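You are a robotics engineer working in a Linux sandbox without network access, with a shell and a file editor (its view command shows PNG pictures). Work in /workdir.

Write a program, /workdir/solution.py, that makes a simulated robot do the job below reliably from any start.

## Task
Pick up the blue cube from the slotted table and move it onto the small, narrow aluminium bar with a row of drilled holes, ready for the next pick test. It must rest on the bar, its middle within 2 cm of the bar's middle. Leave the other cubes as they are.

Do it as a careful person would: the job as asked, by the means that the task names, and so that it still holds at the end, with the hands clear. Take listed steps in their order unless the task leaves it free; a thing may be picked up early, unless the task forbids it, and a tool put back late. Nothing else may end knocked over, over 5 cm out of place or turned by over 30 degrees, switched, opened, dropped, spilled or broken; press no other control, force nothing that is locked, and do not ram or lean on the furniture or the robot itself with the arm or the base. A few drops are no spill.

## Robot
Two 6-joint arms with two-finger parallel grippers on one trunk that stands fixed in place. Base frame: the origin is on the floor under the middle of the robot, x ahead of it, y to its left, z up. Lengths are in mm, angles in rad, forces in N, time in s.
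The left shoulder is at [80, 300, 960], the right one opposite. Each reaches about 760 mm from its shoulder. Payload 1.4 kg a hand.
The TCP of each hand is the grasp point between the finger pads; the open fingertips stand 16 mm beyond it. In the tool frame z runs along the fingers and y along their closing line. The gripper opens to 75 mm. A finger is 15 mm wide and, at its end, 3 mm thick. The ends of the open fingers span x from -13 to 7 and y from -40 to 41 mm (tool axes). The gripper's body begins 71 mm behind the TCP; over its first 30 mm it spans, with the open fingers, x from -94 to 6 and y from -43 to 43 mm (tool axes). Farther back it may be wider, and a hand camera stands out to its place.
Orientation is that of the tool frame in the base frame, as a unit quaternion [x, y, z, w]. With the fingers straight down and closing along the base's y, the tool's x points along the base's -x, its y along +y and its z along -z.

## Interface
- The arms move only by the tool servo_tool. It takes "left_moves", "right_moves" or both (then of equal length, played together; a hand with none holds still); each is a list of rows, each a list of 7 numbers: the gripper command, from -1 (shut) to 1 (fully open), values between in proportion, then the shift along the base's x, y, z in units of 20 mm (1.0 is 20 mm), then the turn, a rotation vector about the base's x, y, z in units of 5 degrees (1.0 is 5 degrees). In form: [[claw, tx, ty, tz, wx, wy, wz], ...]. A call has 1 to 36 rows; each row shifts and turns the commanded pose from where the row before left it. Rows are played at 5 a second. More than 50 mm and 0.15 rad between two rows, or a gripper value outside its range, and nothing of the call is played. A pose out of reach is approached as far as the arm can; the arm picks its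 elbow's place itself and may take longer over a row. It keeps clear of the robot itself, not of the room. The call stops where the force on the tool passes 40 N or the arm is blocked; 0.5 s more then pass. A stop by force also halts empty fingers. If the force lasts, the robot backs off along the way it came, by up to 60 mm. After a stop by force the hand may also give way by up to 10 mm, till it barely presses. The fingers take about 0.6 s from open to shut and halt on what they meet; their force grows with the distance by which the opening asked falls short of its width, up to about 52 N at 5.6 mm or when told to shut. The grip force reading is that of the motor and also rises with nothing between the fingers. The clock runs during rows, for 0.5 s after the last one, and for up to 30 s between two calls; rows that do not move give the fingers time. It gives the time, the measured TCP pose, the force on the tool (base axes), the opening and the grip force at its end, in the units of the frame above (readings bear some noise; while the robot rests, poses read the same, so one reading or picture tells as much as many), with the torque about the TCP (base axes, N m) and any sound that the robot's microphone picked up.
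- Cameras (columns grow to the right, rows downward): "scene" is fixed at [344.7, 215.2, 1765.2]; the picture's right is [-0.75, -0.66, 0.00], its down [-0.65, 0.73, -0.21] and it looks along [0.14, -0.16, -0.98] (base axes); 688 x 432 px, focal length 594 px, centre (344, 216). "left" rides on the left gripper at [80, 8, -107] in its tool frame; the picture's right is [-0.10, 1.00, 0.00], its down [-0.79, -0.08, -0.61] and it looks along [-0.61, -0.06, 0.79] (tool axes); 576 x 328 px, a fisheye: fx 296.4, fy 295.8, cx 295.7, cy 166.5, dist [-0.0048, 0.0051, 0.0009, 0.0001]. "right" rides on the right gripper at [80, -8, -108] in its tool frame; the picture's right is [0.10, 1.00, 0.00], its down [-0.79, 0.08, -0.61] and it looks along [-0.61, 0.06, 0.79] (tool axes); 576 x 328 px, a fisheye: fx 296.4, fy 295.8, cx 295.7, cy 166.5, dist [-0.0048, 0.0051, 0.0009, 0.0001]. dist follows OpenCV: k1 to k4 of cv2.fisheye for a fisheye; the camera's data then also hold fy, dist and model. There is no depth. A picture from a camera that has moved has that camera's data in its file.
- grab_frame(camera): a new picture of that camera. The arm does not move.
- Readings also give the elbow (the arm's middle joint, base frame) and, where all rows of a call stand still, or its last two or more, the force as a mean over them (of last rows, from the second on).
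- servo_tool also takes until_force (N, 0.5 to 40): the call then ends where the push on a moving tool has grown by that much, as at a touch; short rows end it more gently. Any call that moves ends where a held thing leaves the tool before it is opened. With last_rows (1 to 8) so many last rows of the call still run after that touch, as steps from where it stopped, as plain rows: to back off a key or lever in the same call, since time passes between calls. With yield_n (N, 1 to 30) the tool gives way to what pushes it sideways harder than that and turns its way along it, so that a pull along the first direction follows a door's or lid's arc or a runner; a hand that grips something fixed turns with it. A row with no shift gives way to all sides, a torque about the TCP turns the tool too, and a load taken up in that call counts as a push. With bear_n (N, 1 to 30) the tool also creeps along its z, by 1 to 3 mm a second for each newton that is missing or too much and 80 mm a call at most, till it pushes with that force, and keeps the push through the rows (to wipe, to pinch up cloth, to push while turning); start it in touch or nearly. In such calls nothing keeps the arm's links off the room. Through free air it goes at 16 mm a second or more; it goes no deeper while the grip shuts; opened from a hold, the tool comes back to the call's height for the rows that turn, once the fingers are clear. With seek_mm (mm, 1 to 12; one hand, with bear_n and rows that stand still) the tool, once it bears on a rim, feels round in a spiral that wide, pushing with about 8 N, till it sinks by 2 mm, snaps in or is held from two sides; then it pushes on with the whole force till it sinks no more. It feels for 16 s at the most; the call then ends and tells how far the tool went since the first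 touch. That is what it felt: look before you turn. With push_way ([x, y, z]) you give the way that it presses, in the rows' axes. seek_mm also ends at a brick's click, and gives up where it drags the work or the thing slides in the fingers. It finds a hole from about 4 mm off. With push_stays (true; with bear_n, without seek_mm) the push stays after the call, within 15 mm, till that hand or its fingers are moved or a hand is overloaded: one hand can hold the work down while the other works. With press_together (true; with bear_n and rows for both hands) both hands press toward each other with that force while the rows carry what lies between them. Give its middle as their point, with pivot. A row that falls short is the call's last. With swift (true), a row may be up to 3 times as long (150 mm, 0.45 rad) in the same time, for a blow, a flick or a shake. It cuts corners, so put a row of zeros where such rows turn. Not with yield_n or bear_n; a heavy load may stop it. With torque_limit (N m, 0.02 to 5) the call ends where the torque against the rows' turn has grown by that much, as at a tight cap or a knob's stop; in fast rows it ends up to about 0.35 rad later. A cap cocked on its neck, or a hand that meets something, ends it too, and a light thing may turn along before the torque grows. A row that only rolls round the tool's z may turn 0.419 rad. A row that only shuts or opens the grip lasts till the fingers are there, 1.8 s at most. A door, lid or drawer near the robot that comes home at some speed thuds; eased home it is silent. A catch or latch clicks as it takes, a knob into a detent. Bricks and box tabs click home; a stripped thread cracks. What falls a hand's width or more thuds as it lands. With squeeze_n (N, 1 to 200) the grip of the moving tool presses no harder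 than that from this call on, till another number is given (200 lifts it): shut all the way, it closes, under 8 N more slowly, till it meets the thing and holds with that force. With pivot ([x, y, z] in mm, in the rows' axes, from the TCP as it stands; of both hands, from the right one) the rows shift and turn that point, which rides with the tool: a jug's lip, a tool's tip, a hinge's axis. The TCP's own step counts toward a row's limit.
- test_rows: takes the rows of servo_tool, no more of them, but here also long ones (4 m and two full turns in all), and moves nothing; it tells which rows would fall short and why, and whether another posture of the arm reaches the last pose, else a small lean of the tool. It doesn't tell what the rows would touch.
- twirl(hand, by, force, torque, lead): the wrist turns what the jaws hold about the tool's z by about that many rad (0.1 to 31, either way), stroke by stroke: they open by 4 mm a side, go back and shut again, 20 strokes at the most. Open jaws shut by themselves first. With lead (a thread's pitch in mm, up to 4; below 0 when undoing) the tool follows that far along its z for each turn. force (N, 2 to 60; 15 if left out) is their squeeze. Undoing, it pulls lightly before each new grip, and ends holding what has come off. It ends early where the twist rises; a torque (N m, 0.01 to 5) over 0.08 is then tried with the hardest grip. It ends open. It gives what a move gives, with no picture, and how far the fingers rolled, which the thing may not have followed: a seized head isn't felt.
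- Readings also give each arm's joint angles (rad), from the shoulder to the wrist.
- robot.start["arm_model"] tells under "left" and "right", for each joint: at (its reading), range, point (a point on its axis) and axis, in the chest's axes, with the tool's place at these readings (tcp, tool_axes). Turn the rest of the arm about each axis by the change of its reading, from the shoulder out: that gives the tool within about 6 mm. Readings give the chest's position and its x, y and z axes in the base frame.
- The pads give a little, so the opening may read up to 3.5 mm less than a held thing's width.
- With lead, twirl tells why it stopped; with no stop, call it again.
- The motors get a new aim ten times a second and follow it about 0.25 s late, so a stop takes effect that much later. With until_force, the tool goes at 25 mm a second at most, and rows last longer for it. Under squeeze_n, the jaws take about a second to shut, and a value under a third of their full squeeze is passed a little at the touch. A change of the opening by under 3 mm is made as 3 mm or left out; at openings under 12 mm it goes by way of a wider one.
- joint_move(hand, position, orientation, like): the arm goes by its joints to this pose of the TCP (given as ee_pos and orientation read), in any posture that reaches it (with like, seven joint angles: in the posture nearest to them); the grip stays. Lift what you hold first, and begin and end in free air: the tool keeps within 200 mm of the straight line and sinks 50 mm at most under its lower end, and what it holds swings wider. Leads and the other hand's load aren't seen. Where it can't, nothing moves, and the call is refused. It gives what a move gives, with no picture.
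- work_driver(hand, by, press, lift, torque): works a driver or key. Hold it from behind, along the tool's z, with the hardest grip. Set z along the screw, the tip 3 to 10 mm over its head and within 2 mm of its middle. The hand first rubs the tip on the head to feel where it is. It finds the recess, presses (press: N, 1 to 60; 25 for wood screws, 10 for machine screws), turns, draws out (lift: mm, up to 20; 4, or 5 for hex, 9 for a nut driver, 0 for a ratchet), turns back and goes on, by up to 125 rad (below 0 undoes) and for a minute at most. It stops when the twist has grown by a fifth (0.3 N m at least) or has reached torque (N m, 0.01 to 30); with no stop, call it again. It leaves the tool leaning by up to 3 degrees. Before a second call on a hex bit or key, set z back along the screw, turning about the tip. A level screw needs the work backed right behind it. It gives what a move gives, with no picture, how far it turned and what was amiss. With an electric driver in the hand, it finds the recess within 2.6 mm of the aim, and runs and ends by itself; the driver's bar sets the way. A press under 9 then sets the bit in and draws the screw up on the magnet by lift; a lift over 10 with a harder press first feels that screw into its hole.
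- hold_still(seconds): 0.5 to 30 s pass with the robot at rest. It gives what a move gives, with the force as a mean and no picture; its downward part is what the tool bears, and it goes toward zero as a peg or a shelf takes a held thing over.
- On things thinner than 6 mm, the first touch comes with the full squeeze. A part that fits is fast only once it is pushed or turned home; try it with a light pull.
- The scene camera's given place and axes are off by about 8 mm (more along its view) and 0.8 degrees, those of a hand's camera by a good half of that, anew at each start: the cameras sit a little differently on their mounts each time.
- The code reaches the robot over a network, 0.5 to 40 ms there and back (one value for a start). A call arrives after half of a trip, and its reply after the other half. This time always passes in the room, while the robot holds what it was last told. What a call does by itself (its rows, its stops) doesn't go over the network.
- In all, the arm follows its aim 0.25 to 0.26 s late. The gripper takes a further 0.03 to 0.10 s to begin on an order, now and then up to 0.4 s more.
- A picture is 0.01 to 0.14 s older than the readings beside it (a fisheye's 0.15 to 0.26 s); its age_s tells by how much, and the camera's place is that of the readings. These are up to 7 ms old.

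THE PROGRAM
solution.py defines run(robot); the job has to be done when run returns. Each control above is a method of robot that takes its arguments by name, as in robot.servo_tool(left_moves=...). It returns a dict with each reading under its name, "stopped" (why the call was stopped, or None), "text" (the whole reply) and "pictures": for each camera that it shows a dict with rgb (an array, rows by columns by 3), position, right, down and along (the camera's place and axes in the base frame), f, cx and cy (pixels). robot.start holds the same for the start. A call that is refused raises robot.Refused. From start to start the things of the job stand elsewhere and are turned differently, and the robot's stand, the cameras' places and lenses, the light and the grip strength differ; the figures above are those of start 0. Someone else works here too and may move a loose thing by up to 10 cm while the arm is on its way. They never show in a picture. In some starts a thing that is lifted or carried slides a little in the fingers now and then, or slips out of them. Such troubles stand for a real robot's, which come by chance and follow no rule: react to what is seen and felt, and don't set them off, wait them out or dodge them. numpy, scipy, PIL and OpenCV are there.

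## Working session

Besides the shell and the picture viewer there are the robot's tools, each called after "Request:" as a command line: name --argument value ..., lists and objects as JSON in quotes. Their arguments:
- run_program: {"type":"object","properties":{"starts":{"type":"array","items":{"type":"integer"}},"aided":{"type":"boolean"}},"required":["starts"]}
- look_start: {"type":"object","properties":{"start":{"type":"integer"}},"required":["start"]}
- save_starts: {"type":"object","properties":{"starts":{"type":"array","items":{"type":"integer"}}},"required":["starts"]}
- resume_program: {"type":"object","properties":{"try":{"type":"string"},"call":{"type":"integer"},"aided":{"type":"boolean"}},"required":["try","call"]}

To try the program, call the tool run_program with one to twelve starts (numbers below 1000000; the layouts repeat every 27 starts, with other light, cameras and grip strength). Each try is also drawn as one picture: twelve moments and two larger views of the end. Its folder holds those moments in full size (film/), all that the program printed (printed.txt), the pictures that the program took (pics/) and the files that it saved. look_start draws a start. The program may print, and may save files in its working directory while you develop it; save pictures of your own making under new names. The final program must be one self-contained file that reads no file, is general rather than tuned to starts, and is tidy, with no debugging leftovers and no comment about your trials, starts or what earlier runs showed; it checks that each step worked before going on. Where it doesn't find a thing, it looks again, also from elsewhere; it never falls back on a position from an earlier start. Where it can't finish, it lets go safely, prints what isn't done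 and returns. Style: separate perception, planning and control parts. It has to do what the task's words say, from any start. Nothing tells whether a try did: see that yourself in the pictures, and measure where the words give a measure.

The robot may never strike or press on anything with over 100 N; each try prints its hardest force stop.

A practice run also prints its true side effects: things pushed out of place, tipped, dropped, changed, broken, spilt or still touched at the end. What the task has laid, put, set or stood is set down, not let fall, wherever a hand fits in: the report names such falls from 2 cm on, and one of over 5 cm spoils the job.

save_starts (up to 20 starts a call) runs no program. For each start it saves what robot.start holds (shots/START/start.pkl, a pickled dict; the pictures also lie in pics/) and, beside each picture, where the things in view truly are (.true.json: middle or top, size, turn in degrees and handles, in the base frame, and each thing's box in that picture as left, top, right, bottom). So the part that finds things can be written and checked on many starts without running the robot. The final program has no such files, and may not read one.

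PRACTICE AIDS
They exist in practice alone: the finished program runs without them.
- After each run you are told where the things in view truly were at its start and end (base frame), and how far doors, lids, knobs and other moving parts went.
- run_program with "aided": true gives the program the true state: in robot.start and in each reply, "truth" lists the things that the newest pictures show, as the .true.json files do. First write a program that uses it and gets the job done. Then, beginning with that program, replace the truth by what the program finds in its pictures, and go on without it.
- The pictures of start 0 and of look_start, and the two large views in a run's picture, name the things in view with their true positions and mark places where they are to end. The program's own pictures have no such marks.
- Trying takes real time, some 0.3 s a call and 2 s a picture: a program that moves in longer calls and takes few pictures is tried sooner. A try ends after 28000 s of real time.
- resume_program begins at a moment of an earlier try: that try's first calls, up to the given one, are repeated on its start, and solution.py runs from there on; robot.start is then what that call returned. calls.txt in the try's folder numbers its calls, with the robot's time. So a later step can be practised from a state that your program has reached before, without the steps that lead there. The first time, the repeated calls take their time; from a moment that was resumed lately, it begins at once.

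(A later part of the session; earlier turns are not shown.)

View /workdir/runs/016_start551274/film.png

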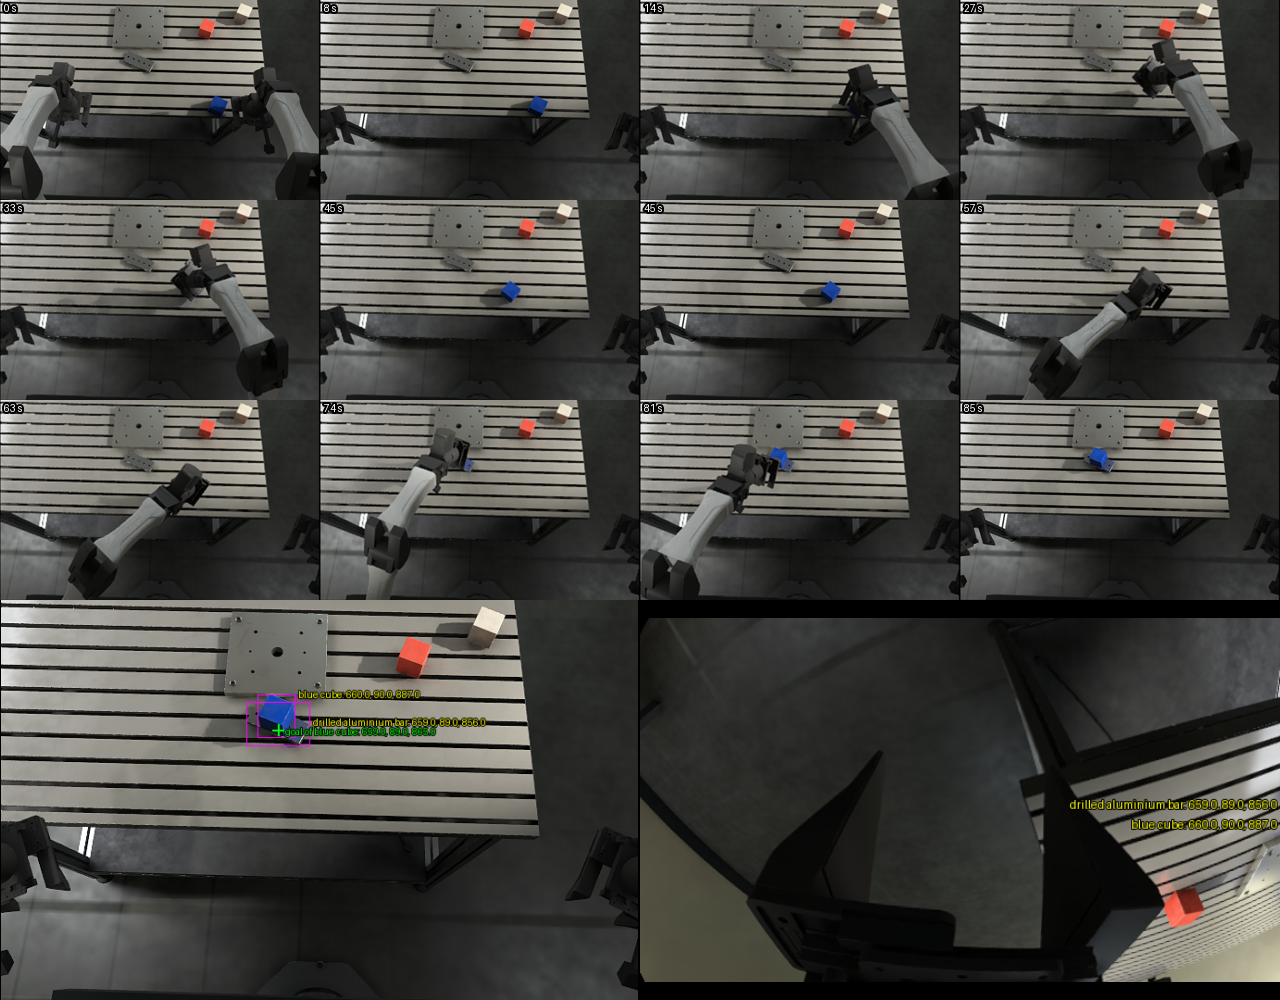

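View /workdir/runs/016_start239621/film.png

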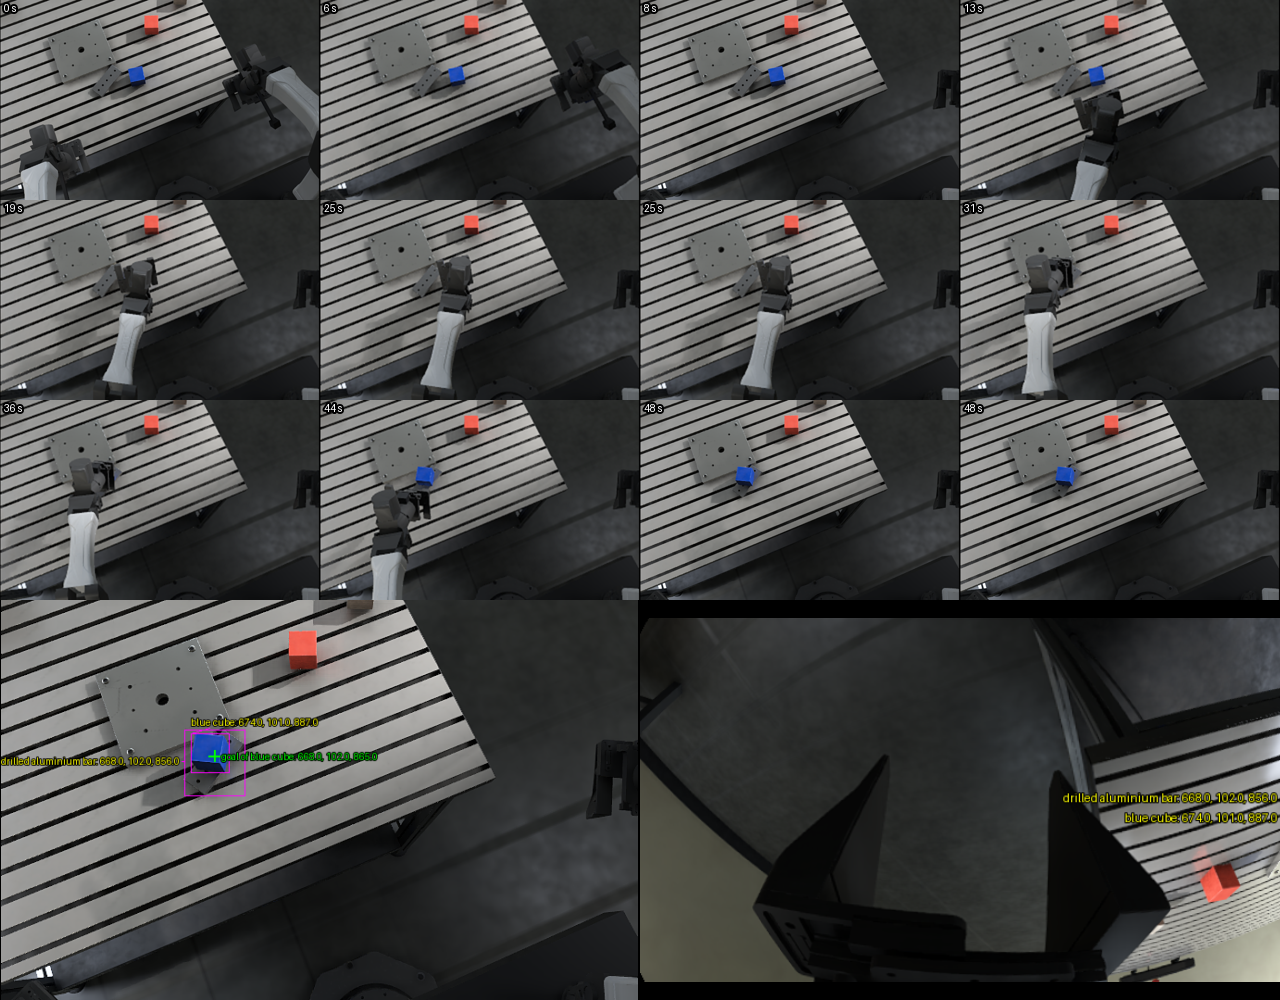

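Request:
run_program --starts '[34419,780962,711512,301757,513868,967016,248326,771063,30491,324606,933364,872470]'

```text
start 34419: the program ran to its end; ended at 49 s after 33 calls; force stops 0; side effects: none; picture: runs/017_start34419/film.png
truly, at the start (base frame, mm): blue cube middle [666.0, -111.0, 875.0], turned -17.0 degrees; drilled aluminium bar middle [552.0, 188.0, 856.0], turned 43.0 degrees; red cube middle [702.0, -224.0, 875.0], turned 68.0 degrees; white cube middle [777.0, -373.0, 875.0], turned 65.0 degrees
truly, at the end (base frame, mm): blue cube middle [551.0, 189.0, 887.0], turned 43.0 degrees; drilled aluminium bar middle [552.0, 188.0, 856.0], turned 43.0 degrees
Done: the blue cube rests on the bar, 3 mm from its middle.

start 780962: the program ran to its end; ended at 54 s after 41 calls; force stops 0; side effects: none; picture: runs/017_start780962/film.png
truly, at the start (base frame, mm): blue cube middle [415.0, -121.0, 875.0], turned -44.0 degrees; drilled aluminium bar middle [527.0, 131.0, 856.0], turned -161.0 degrees; red cube middle [702.0, -224.0, 875.0], turned 68.0 degrees; white cube middle [777.0, -373.0, 875.0], turned 65.0 degrees
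truly, at the end (base frame, mm): blue cube middle [528.0, 130.0, 887.0], turned 19.0 degrees; drilled aluminium bar middle [527.0, 131.0, 856.0], turned -161.0 degrees
Done: the blue cube rests on the bar, 2 mm from its middle.

start 711512: the program ran to its end; ended at 49 s after 38 calls; force stops 0; side effects: none; picture: runs/017_start711512/film.png
truly, at the start (base frame, mm): blue cube middle [517.0, -18.0, 875.0], turned 97.0 degrees; drilled aluminium bar middle [386.0, 95.0, 856.0], turned -120.0 degrees; red cube middle [702.0, -124.0, 875.0], turned 68.0 degrees; white cube middle [777.0, -273.0, 875.0], turned 65.0 degrees
truly, at the end (base frame, mm): blue cube middle [386.0, 95.0, 887.0], turned 150.0 degrees; drilled aluminium bar middle [386.0, 95.0, 856.0], turned -120.0 degrees
Done: the blue cube rests on the bar, 2 mm from its middle.

start 301757: the program ran to its end; ended at 52 s after 39 calls; force stops 0; side effects: none; picture: runs/017_start301757/film.png
truly, at the start (base frame, mm): blue cube middle [553.0, -185.0, 875.0], turned 86.0 degrees; drilled aluminium bar middle [453.0, 64.0, 856.0], turned 48.0 degrees; red cube middle [702.0, -124.0, 875.0], turned 68.0 degrees; white cube middle [777.0, -273.0, 875.0], turned 65.0 degrees
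truly, at the end (base frame, mm): blue cube middle [454.0, 65.0, 887.0], turned 139.0 degrees; drilled aluminium bar middle [453.0, 64.0, 856.0], turned 48.0 degrees
Done: the blue cube rests on the bar, 2 mm from its middle.

start 513868: the program ran to its end; ended at 46 s after 35 calls; force stops 0; side effects: none; picture: runs/017_start513868/film.png
truly, at the start (base frame, mm): blue cube middle [518.0, -61.0, 875.0], turned 110.0 degrees; drilled aluminium bar middle [513.0, 240.0, 856.0], turned 58.0 degrees; red cube middle [752.0, -174.0, 875.0], turned 68.0 degrees; white cube middle [827.0, -323.0, 875.0], turned 65.0 degrees
truly, at the end (base frame, mm): blue cube middle [516.0, 241.0, 887.0], turned 149.0 degrees; drilled aluminium bar middle [513.0, 240.0, 856.0], turned 58.0 degrees
Done: the blue cube rests on the bar, 4 mm from its middle.

start 967016: the program ran to its end; ended at 46 s after 36 calls; force stops 0; side effects: none; picture: runs/017_start967016/film.png
truly, at the start (base frame, mm): blue cube middle [536.0, -42.0, 875.0], turned -153.0 degrees; drilled aluminium bar middle [395.0, 61.0, 856.0], turned 147.0 degrees; red cube middle [702.0, -224.0, 875.0], turned 68.0 degrees; white cube middle [777.0, -373.0, 875.0], turned 65.0 degrees
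truly, at the end (base frame, mm): blue cube middle [395.0, 61.0, 887.0], turned -123.0 degrees; drilled aluminium bar middle [395.0, 61.0, 856.0], turned 147.0 degrees
Done: the blue cube rests on the bar, 1 mm from its middle.

start 248326: the program ran to its end; ended at 48 s after 36 calls; force stops 0; side effects: none; picture: runs/017_start248326/film.png
truly, at the start (base frame, mm): blue cube middle [533.0, -123.0, 875.0], turned 38.0 degrees; drilled aluminium bar middle [421.0, 79.0, 856.0], turned 178.0 degrees; red cube middle [702.0, -174.0, 875.0], turned 68.0 degrees; white cube middle [777.0, -323.0, 875.0], turned 65.0 degrees
truly, at the end (base frame, mm): blue cube middle [420.0, 78.0, 887.0], turned 70.0 degrees; drilled aluminium bar middle [421.0, 79.0, 856.0], turned 178.0 degrees
Done: the blue cube rests on the bar, 3 mm from its middle.

start 771063: the program ran to its end; ended at 47 s after 38 calls; force stops 0; side effects: none; picture: runs/017_start771063/film.png
truly, at the start (base frame, mm): blue cube middle [562.0, -122.0, 875.0], turned 122.0 degrees; drilled aluminium bar middle [484.0, 75.0, 856.0], turned 139.0 degrees; red cube middle [702.0, -124.0, 875.0], turned 68.0 degrees; white cube middle [777.0, -273.0, 875.0], turned 65.0 degrees
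truly, at the end (base frame, mm): blue cube middle [486.0, 76.0, 887.0], turned 140.0 degrees; drilled aluminium bar middle [484.0, 75.0, 856.0], turned 139.0 degrees
Done: the blue cube rests on the bar, 1 mm from its middle.

start 30491: the program ran to its end; ended at 49 s after 38 calls; force stops 0; side effects: none; picture: runs/017_start30491/film.png
truly, at the start (base frame, mm): blue cube middle [517.0, -18.0, 875.0], turned 97.0 degrees; drilled aluminium bar middle [386.0, 95.0, 856.0], turned -120.0 degrees; red cube middle [702.0, -124.0, 875.0], turned 68.0 degrees; white cube middle [777.0, -273.0, 875.0], turned 65.0 degrees
truly, at the end (base frame, mm): blue cube middle [385.0, 94.0, 887.0], turned 150.0 degrees; drilled aluminium bar middle [386.0, 95.0, 856.0], turned -120.0 degrees
Done: the blue cube rests on the bar, 0 mm from its middle.

start 324606: the program ran to its end; ended at 48 s after 38 calls; force stops 0; side effects: none; picture: runs/017_start324606/film.png
truly, at the start (base frame, mm): blue cube middle [562.0, -112.0, 875.0], turned 109.0 degrees; drilled aluminium bar middle [582.0, 24.0, 856.0], turned -24.0 degrees; red cube middle [752.0, -174.0, 875.0], turned 68.0 degrees; white cube middle [827.0, -323.0, 875.0], turned 65.0 degrees
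truly, at the end (base frame, mm): blue cube middle [584.0, 26.0, 887.0], turned 126.0 degrees; drilled aluminium bar middle [582.0, 24.0, 856.0], turned -24.0 degrees
Done: the blue cube rests on the bar, 3 mm from its middle.

start 933364: the program ran to its end; ended at 45 s after 35 calls; force stops 0; side effects: none; picture: runs/017_start933364/film.png
truly, at the start (base frame, mm): blue cube middle [487.0, -149.0, 875.0], turned -35.0 degrees; drilled aluminium bar middle [395.0, 21.0, 856.0], turned 147.0 degrees; red cube middle [702.0, -224.0, 875.0], turned 68.0 degrees; white cube middle [777.0, -373.0, 875.0], turned 65.0 degrees
truly, at the end (base frame, mm): blue cube middle [395.0, 21.0, 887.0], turned -33.0 degrees; drilled aluminium bar middle [395.0, 21.0, 856.0], turned 147.0 degrees
Done: the blue cube rests on the bar, 1 mm from its middle.

start 872470: the program ran to its end; ended at 45 s after 36 calls; force stops 0; side effects: none; picture: runs/017_start872470/film.png
truly, at the start (base frame, mm): blue cube middle [465.0, -76.0, 875.0], turned 114.0 degrees; drilled aluminium bar middle [434.0, 35.0, 856.0], turned -66.0 degrees; red cube middle [702.0, -224.0, 875.0], turned 68.0 degrees; white cube middle [777.0, -373.0, 875.0], turned 65.0 degrees
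truly, at the end (base frame, mm): blue cube middle [434.0, 35.0, 887.0], turned 115.0 degrees; drilled aluminium bar middle [434.0, 35.0, 856.0], turned -66.0 degrees
Done: the blue cube rests on the bar, 1 mm from its middle.
```

Request:
run_program --starts '[100564,844725,846599,461690,377751,979705,950865,681759,408753,222779,936545,280359]'

```text
start 100564: the program ran to its end; ended at 55 s after 41 calls; force stops 0; side effects: none; picture: runs/018_start100564/film.png
truly, at the start (base frame, mm): blue cube middle [581.0, -313.0, 875.0], turned 156.0 degrees; drilled aluminium bar middle [519.0, 154.0, 856.0], turned 37.0 degrees; red cube middle [802.0, -224.0, 875.0], turned 68.0 degrees
truly, at the end (base frame, mm): blue cube middle [521.0, 156.0, 887.0], turned -143.0 degrees; drilled aluminium bar middle [519.0, 154.0, 856.0], turned 37.0 degrees
Done: the blue cube rests on the bar, 2 mm from its middle.

start 844725: the program ran to its end; ended at 52 s after 42 calls; force stops 0; side effects: none; picture: runs/018_start844725/film.png
truly, at the start (base frame, mm): blue cube middle [531.0, -198.0, 875.0], turned -97.0 degrees; drilled aluminium bar middle [487.0, -32.0, 856.0], turned -80.0 degrees; red cube middle [802.0, -224.0, 875.0], turned 68.0 degrees
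truly, at the end (base frame, mm): blue cube middle [489.0, -31.0, 887.0], turned -80.0 degrees; drilled aluminium bar middle [487.0, -32.0, 856.0], turned -80.0 degrees
Done: the blue cube rests on the bar, 2 mm from its middle.

start 846599: the program ran to its end; ended at 48 s after 36 calls; force stops 0; side effects: none; picture: runs/018_start846599/film.png
truly, at the start (base frame, mm): blue cube middle [415.0, -121.0, 875.0], turned -44.0 degrees; drilled aluminium bar middle [527.0, 131.0, 856.0], turned -161.0 degrees; red cube middle [702.0, -224.0, 875.0], turned 68.0 degrees; white cube middle [777.0, -373.0, 875.0], turned 65.0 degrees
truly, at the end (base frame, mm): blue cube middle [527.0, 130.0, 887.0], turned 19.0 degrees; drilled aluminium bar middle [527.0, 131.0, 856.0], turned -161.0 degrees
Done: the blue cube rests on the bar, 2 mm from its middle.

start 461690: the program ran to its end; ended at 47 s after 35 calls; force stops 0; side effects: none; picture: runs/018_start461690/film.png
truly, at the start (base frame, mm): blue cube middle [536.0, -82.0, 875.0], turned 72.0 degrees; drilled aluminium bar middle [602.0, 138.0, 856.0], turned 165.0 degrees; red cube middle [752.0, -124.0, 875.0], turned 68.0 degrees; white cube middle [827.0, -273.0, 875.0], turned 65.0 degrees
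truly, at the end (base frame, mm): blue cube middle [602.0, 139.0, 887.0], turned 75.0 degrees; drilled aluminium bar middle [602.0, 138.0, 856.0], turned 165.0 degrees
Done: the blue cube rests on the bar, 1 mm from its middle.

start 377751: the program ran to its end; ended at 57 s after 42 calls; force stops 0; side effects: none; picture: runs/018_start377751/film.png
truly, at the start (base frame, mm): blue cube middle [666.0, -111.0, 875.0], turned -17.0 degrees; drilled aluminium bar middle [552.0, 188.0, 856.0], turned 43.0 degrees; red cube middle [702.0, -224.0, 875.0], turned 68.0 degrees; white cube middle [777.0, -373.0, 875.0], turned 65.0 degrees
truly, at the end (base frame, mm): blue cube middle [548.0, 183.0, 887.0], turned 43.0 degrees; drilled aluminium bar middle [552.0, 188.0, 856.0], turned 43.0 degrees
Done: the blue cube rests on the bar, 6 mm from its middle.

start 979705: the program ran to its end; ended at 48 s after 37 calls; force stops 0; side effects: none; picture: runs/018_start979705/film.png
truly, at the start (base frame, mm): blue cube middle [469.0, -95.0, 875.0], turned 164.0 degrees; drilled aluminium bar middle [449.0, 55.0, 856.0], turned 134.0 degrees; red cube middle [702.0, -174.0, 875.0], turned 68.0 degrees; white cube middle [777.0, -323.0, 875.0], turned 65.0 degrees
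truly, at the end (base frame, mm): blue cube middle [450.0, 55.0, 887.0], turned -136.0 degrees; drilled aluminium bar middle [449.0, 55.0, 856.0], turned 133.0 degrees
Done: the blue cube rests on the bar, 2 mm from its middle.

start 950865: the program ran to its end; ended at 48 s after 35 calls; force stops 0; side effects: none; picture: runs/018_start950865/film.png
truly, at the start (base frame, mm): blue cube middle [412.0, -179.0, 875.0], turned 40.0 degrees; drilled aluminium bar middle [502.0, 146.0, 856.0], turned 129.0 degrees; red cube middle [702.0, -224.0, 875.0], turned 68.0 degrees; white cube middle [777.0, -373.0, 875.0], turned 65.0 degrees
truly, at the end (base frame, mm): blue cube middle [504.0, 145.0, 887.0], turned 39.0 degrees; drilled aluminium bar middle [502.0, 146.0, 856.0], turned 129.0 degrees
Done: the blue cube rests on the bar, 2 mm from its middle.

start 681759: the program ran to its end; ended at 50 s after 38 calls; force stops 0; side effects: none; picture: runs/018_start681759/film.png
truly, at the start (base frame, mm): blue cube middle [511.0, -97.0, 875.0], turned -156.0 degrees; drilled aluminium bar middle [534.0, 153.0, 856.0], turned -7.0 degrees; red cube middle [752.0, -174.0, 875.0], turned 68.0 degrees; white cube middle [827.0, -323.0, 875.0], turned 65.0 degrees
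truly, at the end (base frame, mm): blue cube middle [536.0, 154.0, 887.0], turned -97.0 degrees; drilled aluminium bar middle [534.0, 153.0, 856.0], turned -7.0 degrees
Done: the blue cube rests on the bar, 3 mm from its middle.

start 408753: the program ran to its end; ended at 48 s after 38 calls; force stops 0; side effects: none; picture: runs/018_start408753/film.png
truly, at the start (base frame, mm): blue cube middle [531.0, 14.0, 875.0], turned 177.0 degrees; drilled aluminium bar middle [605.0, 235.0, 856.0], turned -166.0 degrees; red cube middle [752.0, -174.0, 875.0], turned 68.0 degrees; white cube middle [827.0, -323.0, 875.0], turned 65.0 degrees
truly, at the end (base frame, mm): blue cube middle [607.0, 235.0, 887.0], turned -166.0 degrees; drilled aluminium bar middle [605.0, 235.0, 856.0], turned -166.0 degrees
Done: the blue cube rests on the bar, 3 mm from its middle.

start 222779: the program ran to its end; ended at 44 s after 34 calls; force stops 0; side effects: none; picture: runs/018_start222779/film.png
truly, at the start (base frame, mm): blue cube middle [588.0, 51.0, 875.0], turned 129.0 degrees; drilled aluminium bar middle [452.0, 95.0, 856.0], turned 141.0 degrees; red cube middle [752.0, -174.0, 875.0], turned 68.0 degrees; white cube middle [827.0, -323.0, 875.0], turned 65.0 degrees
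truly, at the end (base frame, mm): blue cube middle [454.0, 94.0, 887.0], turned 141.0 degrees; drilled aluminium bar middle [452.0, 95.0, 856.0], turned 141.0 degrees
Done: the blue cube rests on the bar, 2 mm from its middle.

start 936545: the program ran to its end; ended at 46 s after 36 calls; force stops 0; side effects: none; picture: runs/018_start936545/film.png
truly, at the start (base frame, mm): blue cube middle [636.0, -1.0, 875.0], turned -10.0 degrees; drilled aluminium bar middle [669.0, 102.0, 856.0], turned -59.0 degrees; red cube middle [802.0, -124.0, 875.0], turned 68.0 degrees
truly, at the end (base frame, mm): blue cube middle [672.0, 101.0, 887.0], turned -29.0 degrees; drilled aluminium bar middle [668.0, 102.0, 856.0], turned -59.0 degrees
Done: the blue cube rests on the bar, 4 mm from its middle.

start 280359: the program ran to its end; ended at 55 s after 41 calls; force stops 0; side effects: none; picture: runs/018_start280359/film.png
truly, at the start (base frame, mm): blue cube middle [584.0, -289.0, 875.0], turned 27.0 degrees; drilled aluminium bar middle [388.0, 84.0, 856.0], turned 80.0 degrees; red cube middle [702.0, -124.0, 875.0], turned 68.0 degrees; white cube middle [777.0, -273.0, 875.0], turned 65.0 degrees
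truly, at the end (base frame, mm): blue cube middle [389.0, 84.0, 887.0], turned 80.0 degrees; drilled aluminium bar middle [388.0, 84.0, 856.0], turned 80.0 degrees
Done: the blue cube rests on the bar, 6 mm from its middle.
```

```bash
cd /workdir && cmp solution.py runs/018_start280359/solution.py && cmp solution.py runs/015_start500749/solution.py && echo same; wc -l solution.py; grep -nE "truth|open\(|pickle|DEV|inject|imwrite|TODO|sleep" solution.py; grep -n "print(" solution.py; grep -n "#" solution.py | grep -v "=====\|# ----"; cat runs/01[5-8]*/printed.txt | cut -c1-20 | sort | uniq -c; ls -d runs/01[5-8]* | sed 's/.*start//' | awk '{print $1%27}' | sort -nu | wc -l
```

```text
same
1267 solution.py
1048:                    print(f"Done: the blue cube rests on the bar, {distance:.0f} mm from its middle.")
1055:                print(f"Setback: {setback}.")
1059:            print(f"The hands may not be clear: {setback}.")
1060:        print(f"Not done: the blue cube isn't known to rest on the bar; {trouble}.")
1260:            print(f"Setback: {setback}.")
17:# The things.
25:# The gripper, in the tool frame.
31:# The job.
32:TOLERANCE = 20.0    # allowed distance between the middles of cube and bar
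33:WELL_PLACED = 12.0  # beyond this the cube is set down anew
34:CARRY_HEIGHT = 44.0  # of the cube's underside over a clear table
35:SAG = 22.0           # the most by which the soft joints let the tool hang under its aim
40:# Geometry
107:# Perception
110:EDGE_BLUR = 1.5  # pixels
111:GLARE = 225      # grey value from which a reflection may wash out a hole
121:    fisheye: object  # distortion coefficients, or None for a plain lens
195:    correction: np.ndarray  # turns the camera's given axes into its true ones
196:    height: float           # of the camera over the table
197:    phase: float            # distance across the slots from the camera to a slot's middle
204:    outline: np.ndarray  # polygon round the part that was seen
205:    clutter: np.ndarray  # x, y and height of spots where something stands
367:# How firmly a fit keeps to its guess: shifts along the cube's axes, then turns about them.
640:# Planning
645:PLANNED_SLACK, LEAST_SLACK = 12.0, 4.0  # spare reach asked of a plan, and of a move
647:SLIGHT_LEANS = (0.0, 0.1, -0.1, 0.2, -0.2)  # at which a cube that has turned in the fingers may be set down
649:JAW_SKEWS = (0.0, 0.12, 0.25)  # by which the closing jaws may turn a cube that can't be reached squarely
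666:        self._twist = np.zeros(3)  # turns with the arm about its base
896:# Control
909:        self.grasp = None  # the tool's pose in the frame of the cube, while that is held
1038:        self.offset = np.zeros(3)  # from where the scene camera puts things to where the working hand finds them
     48 Done: the blue cube 
27
```

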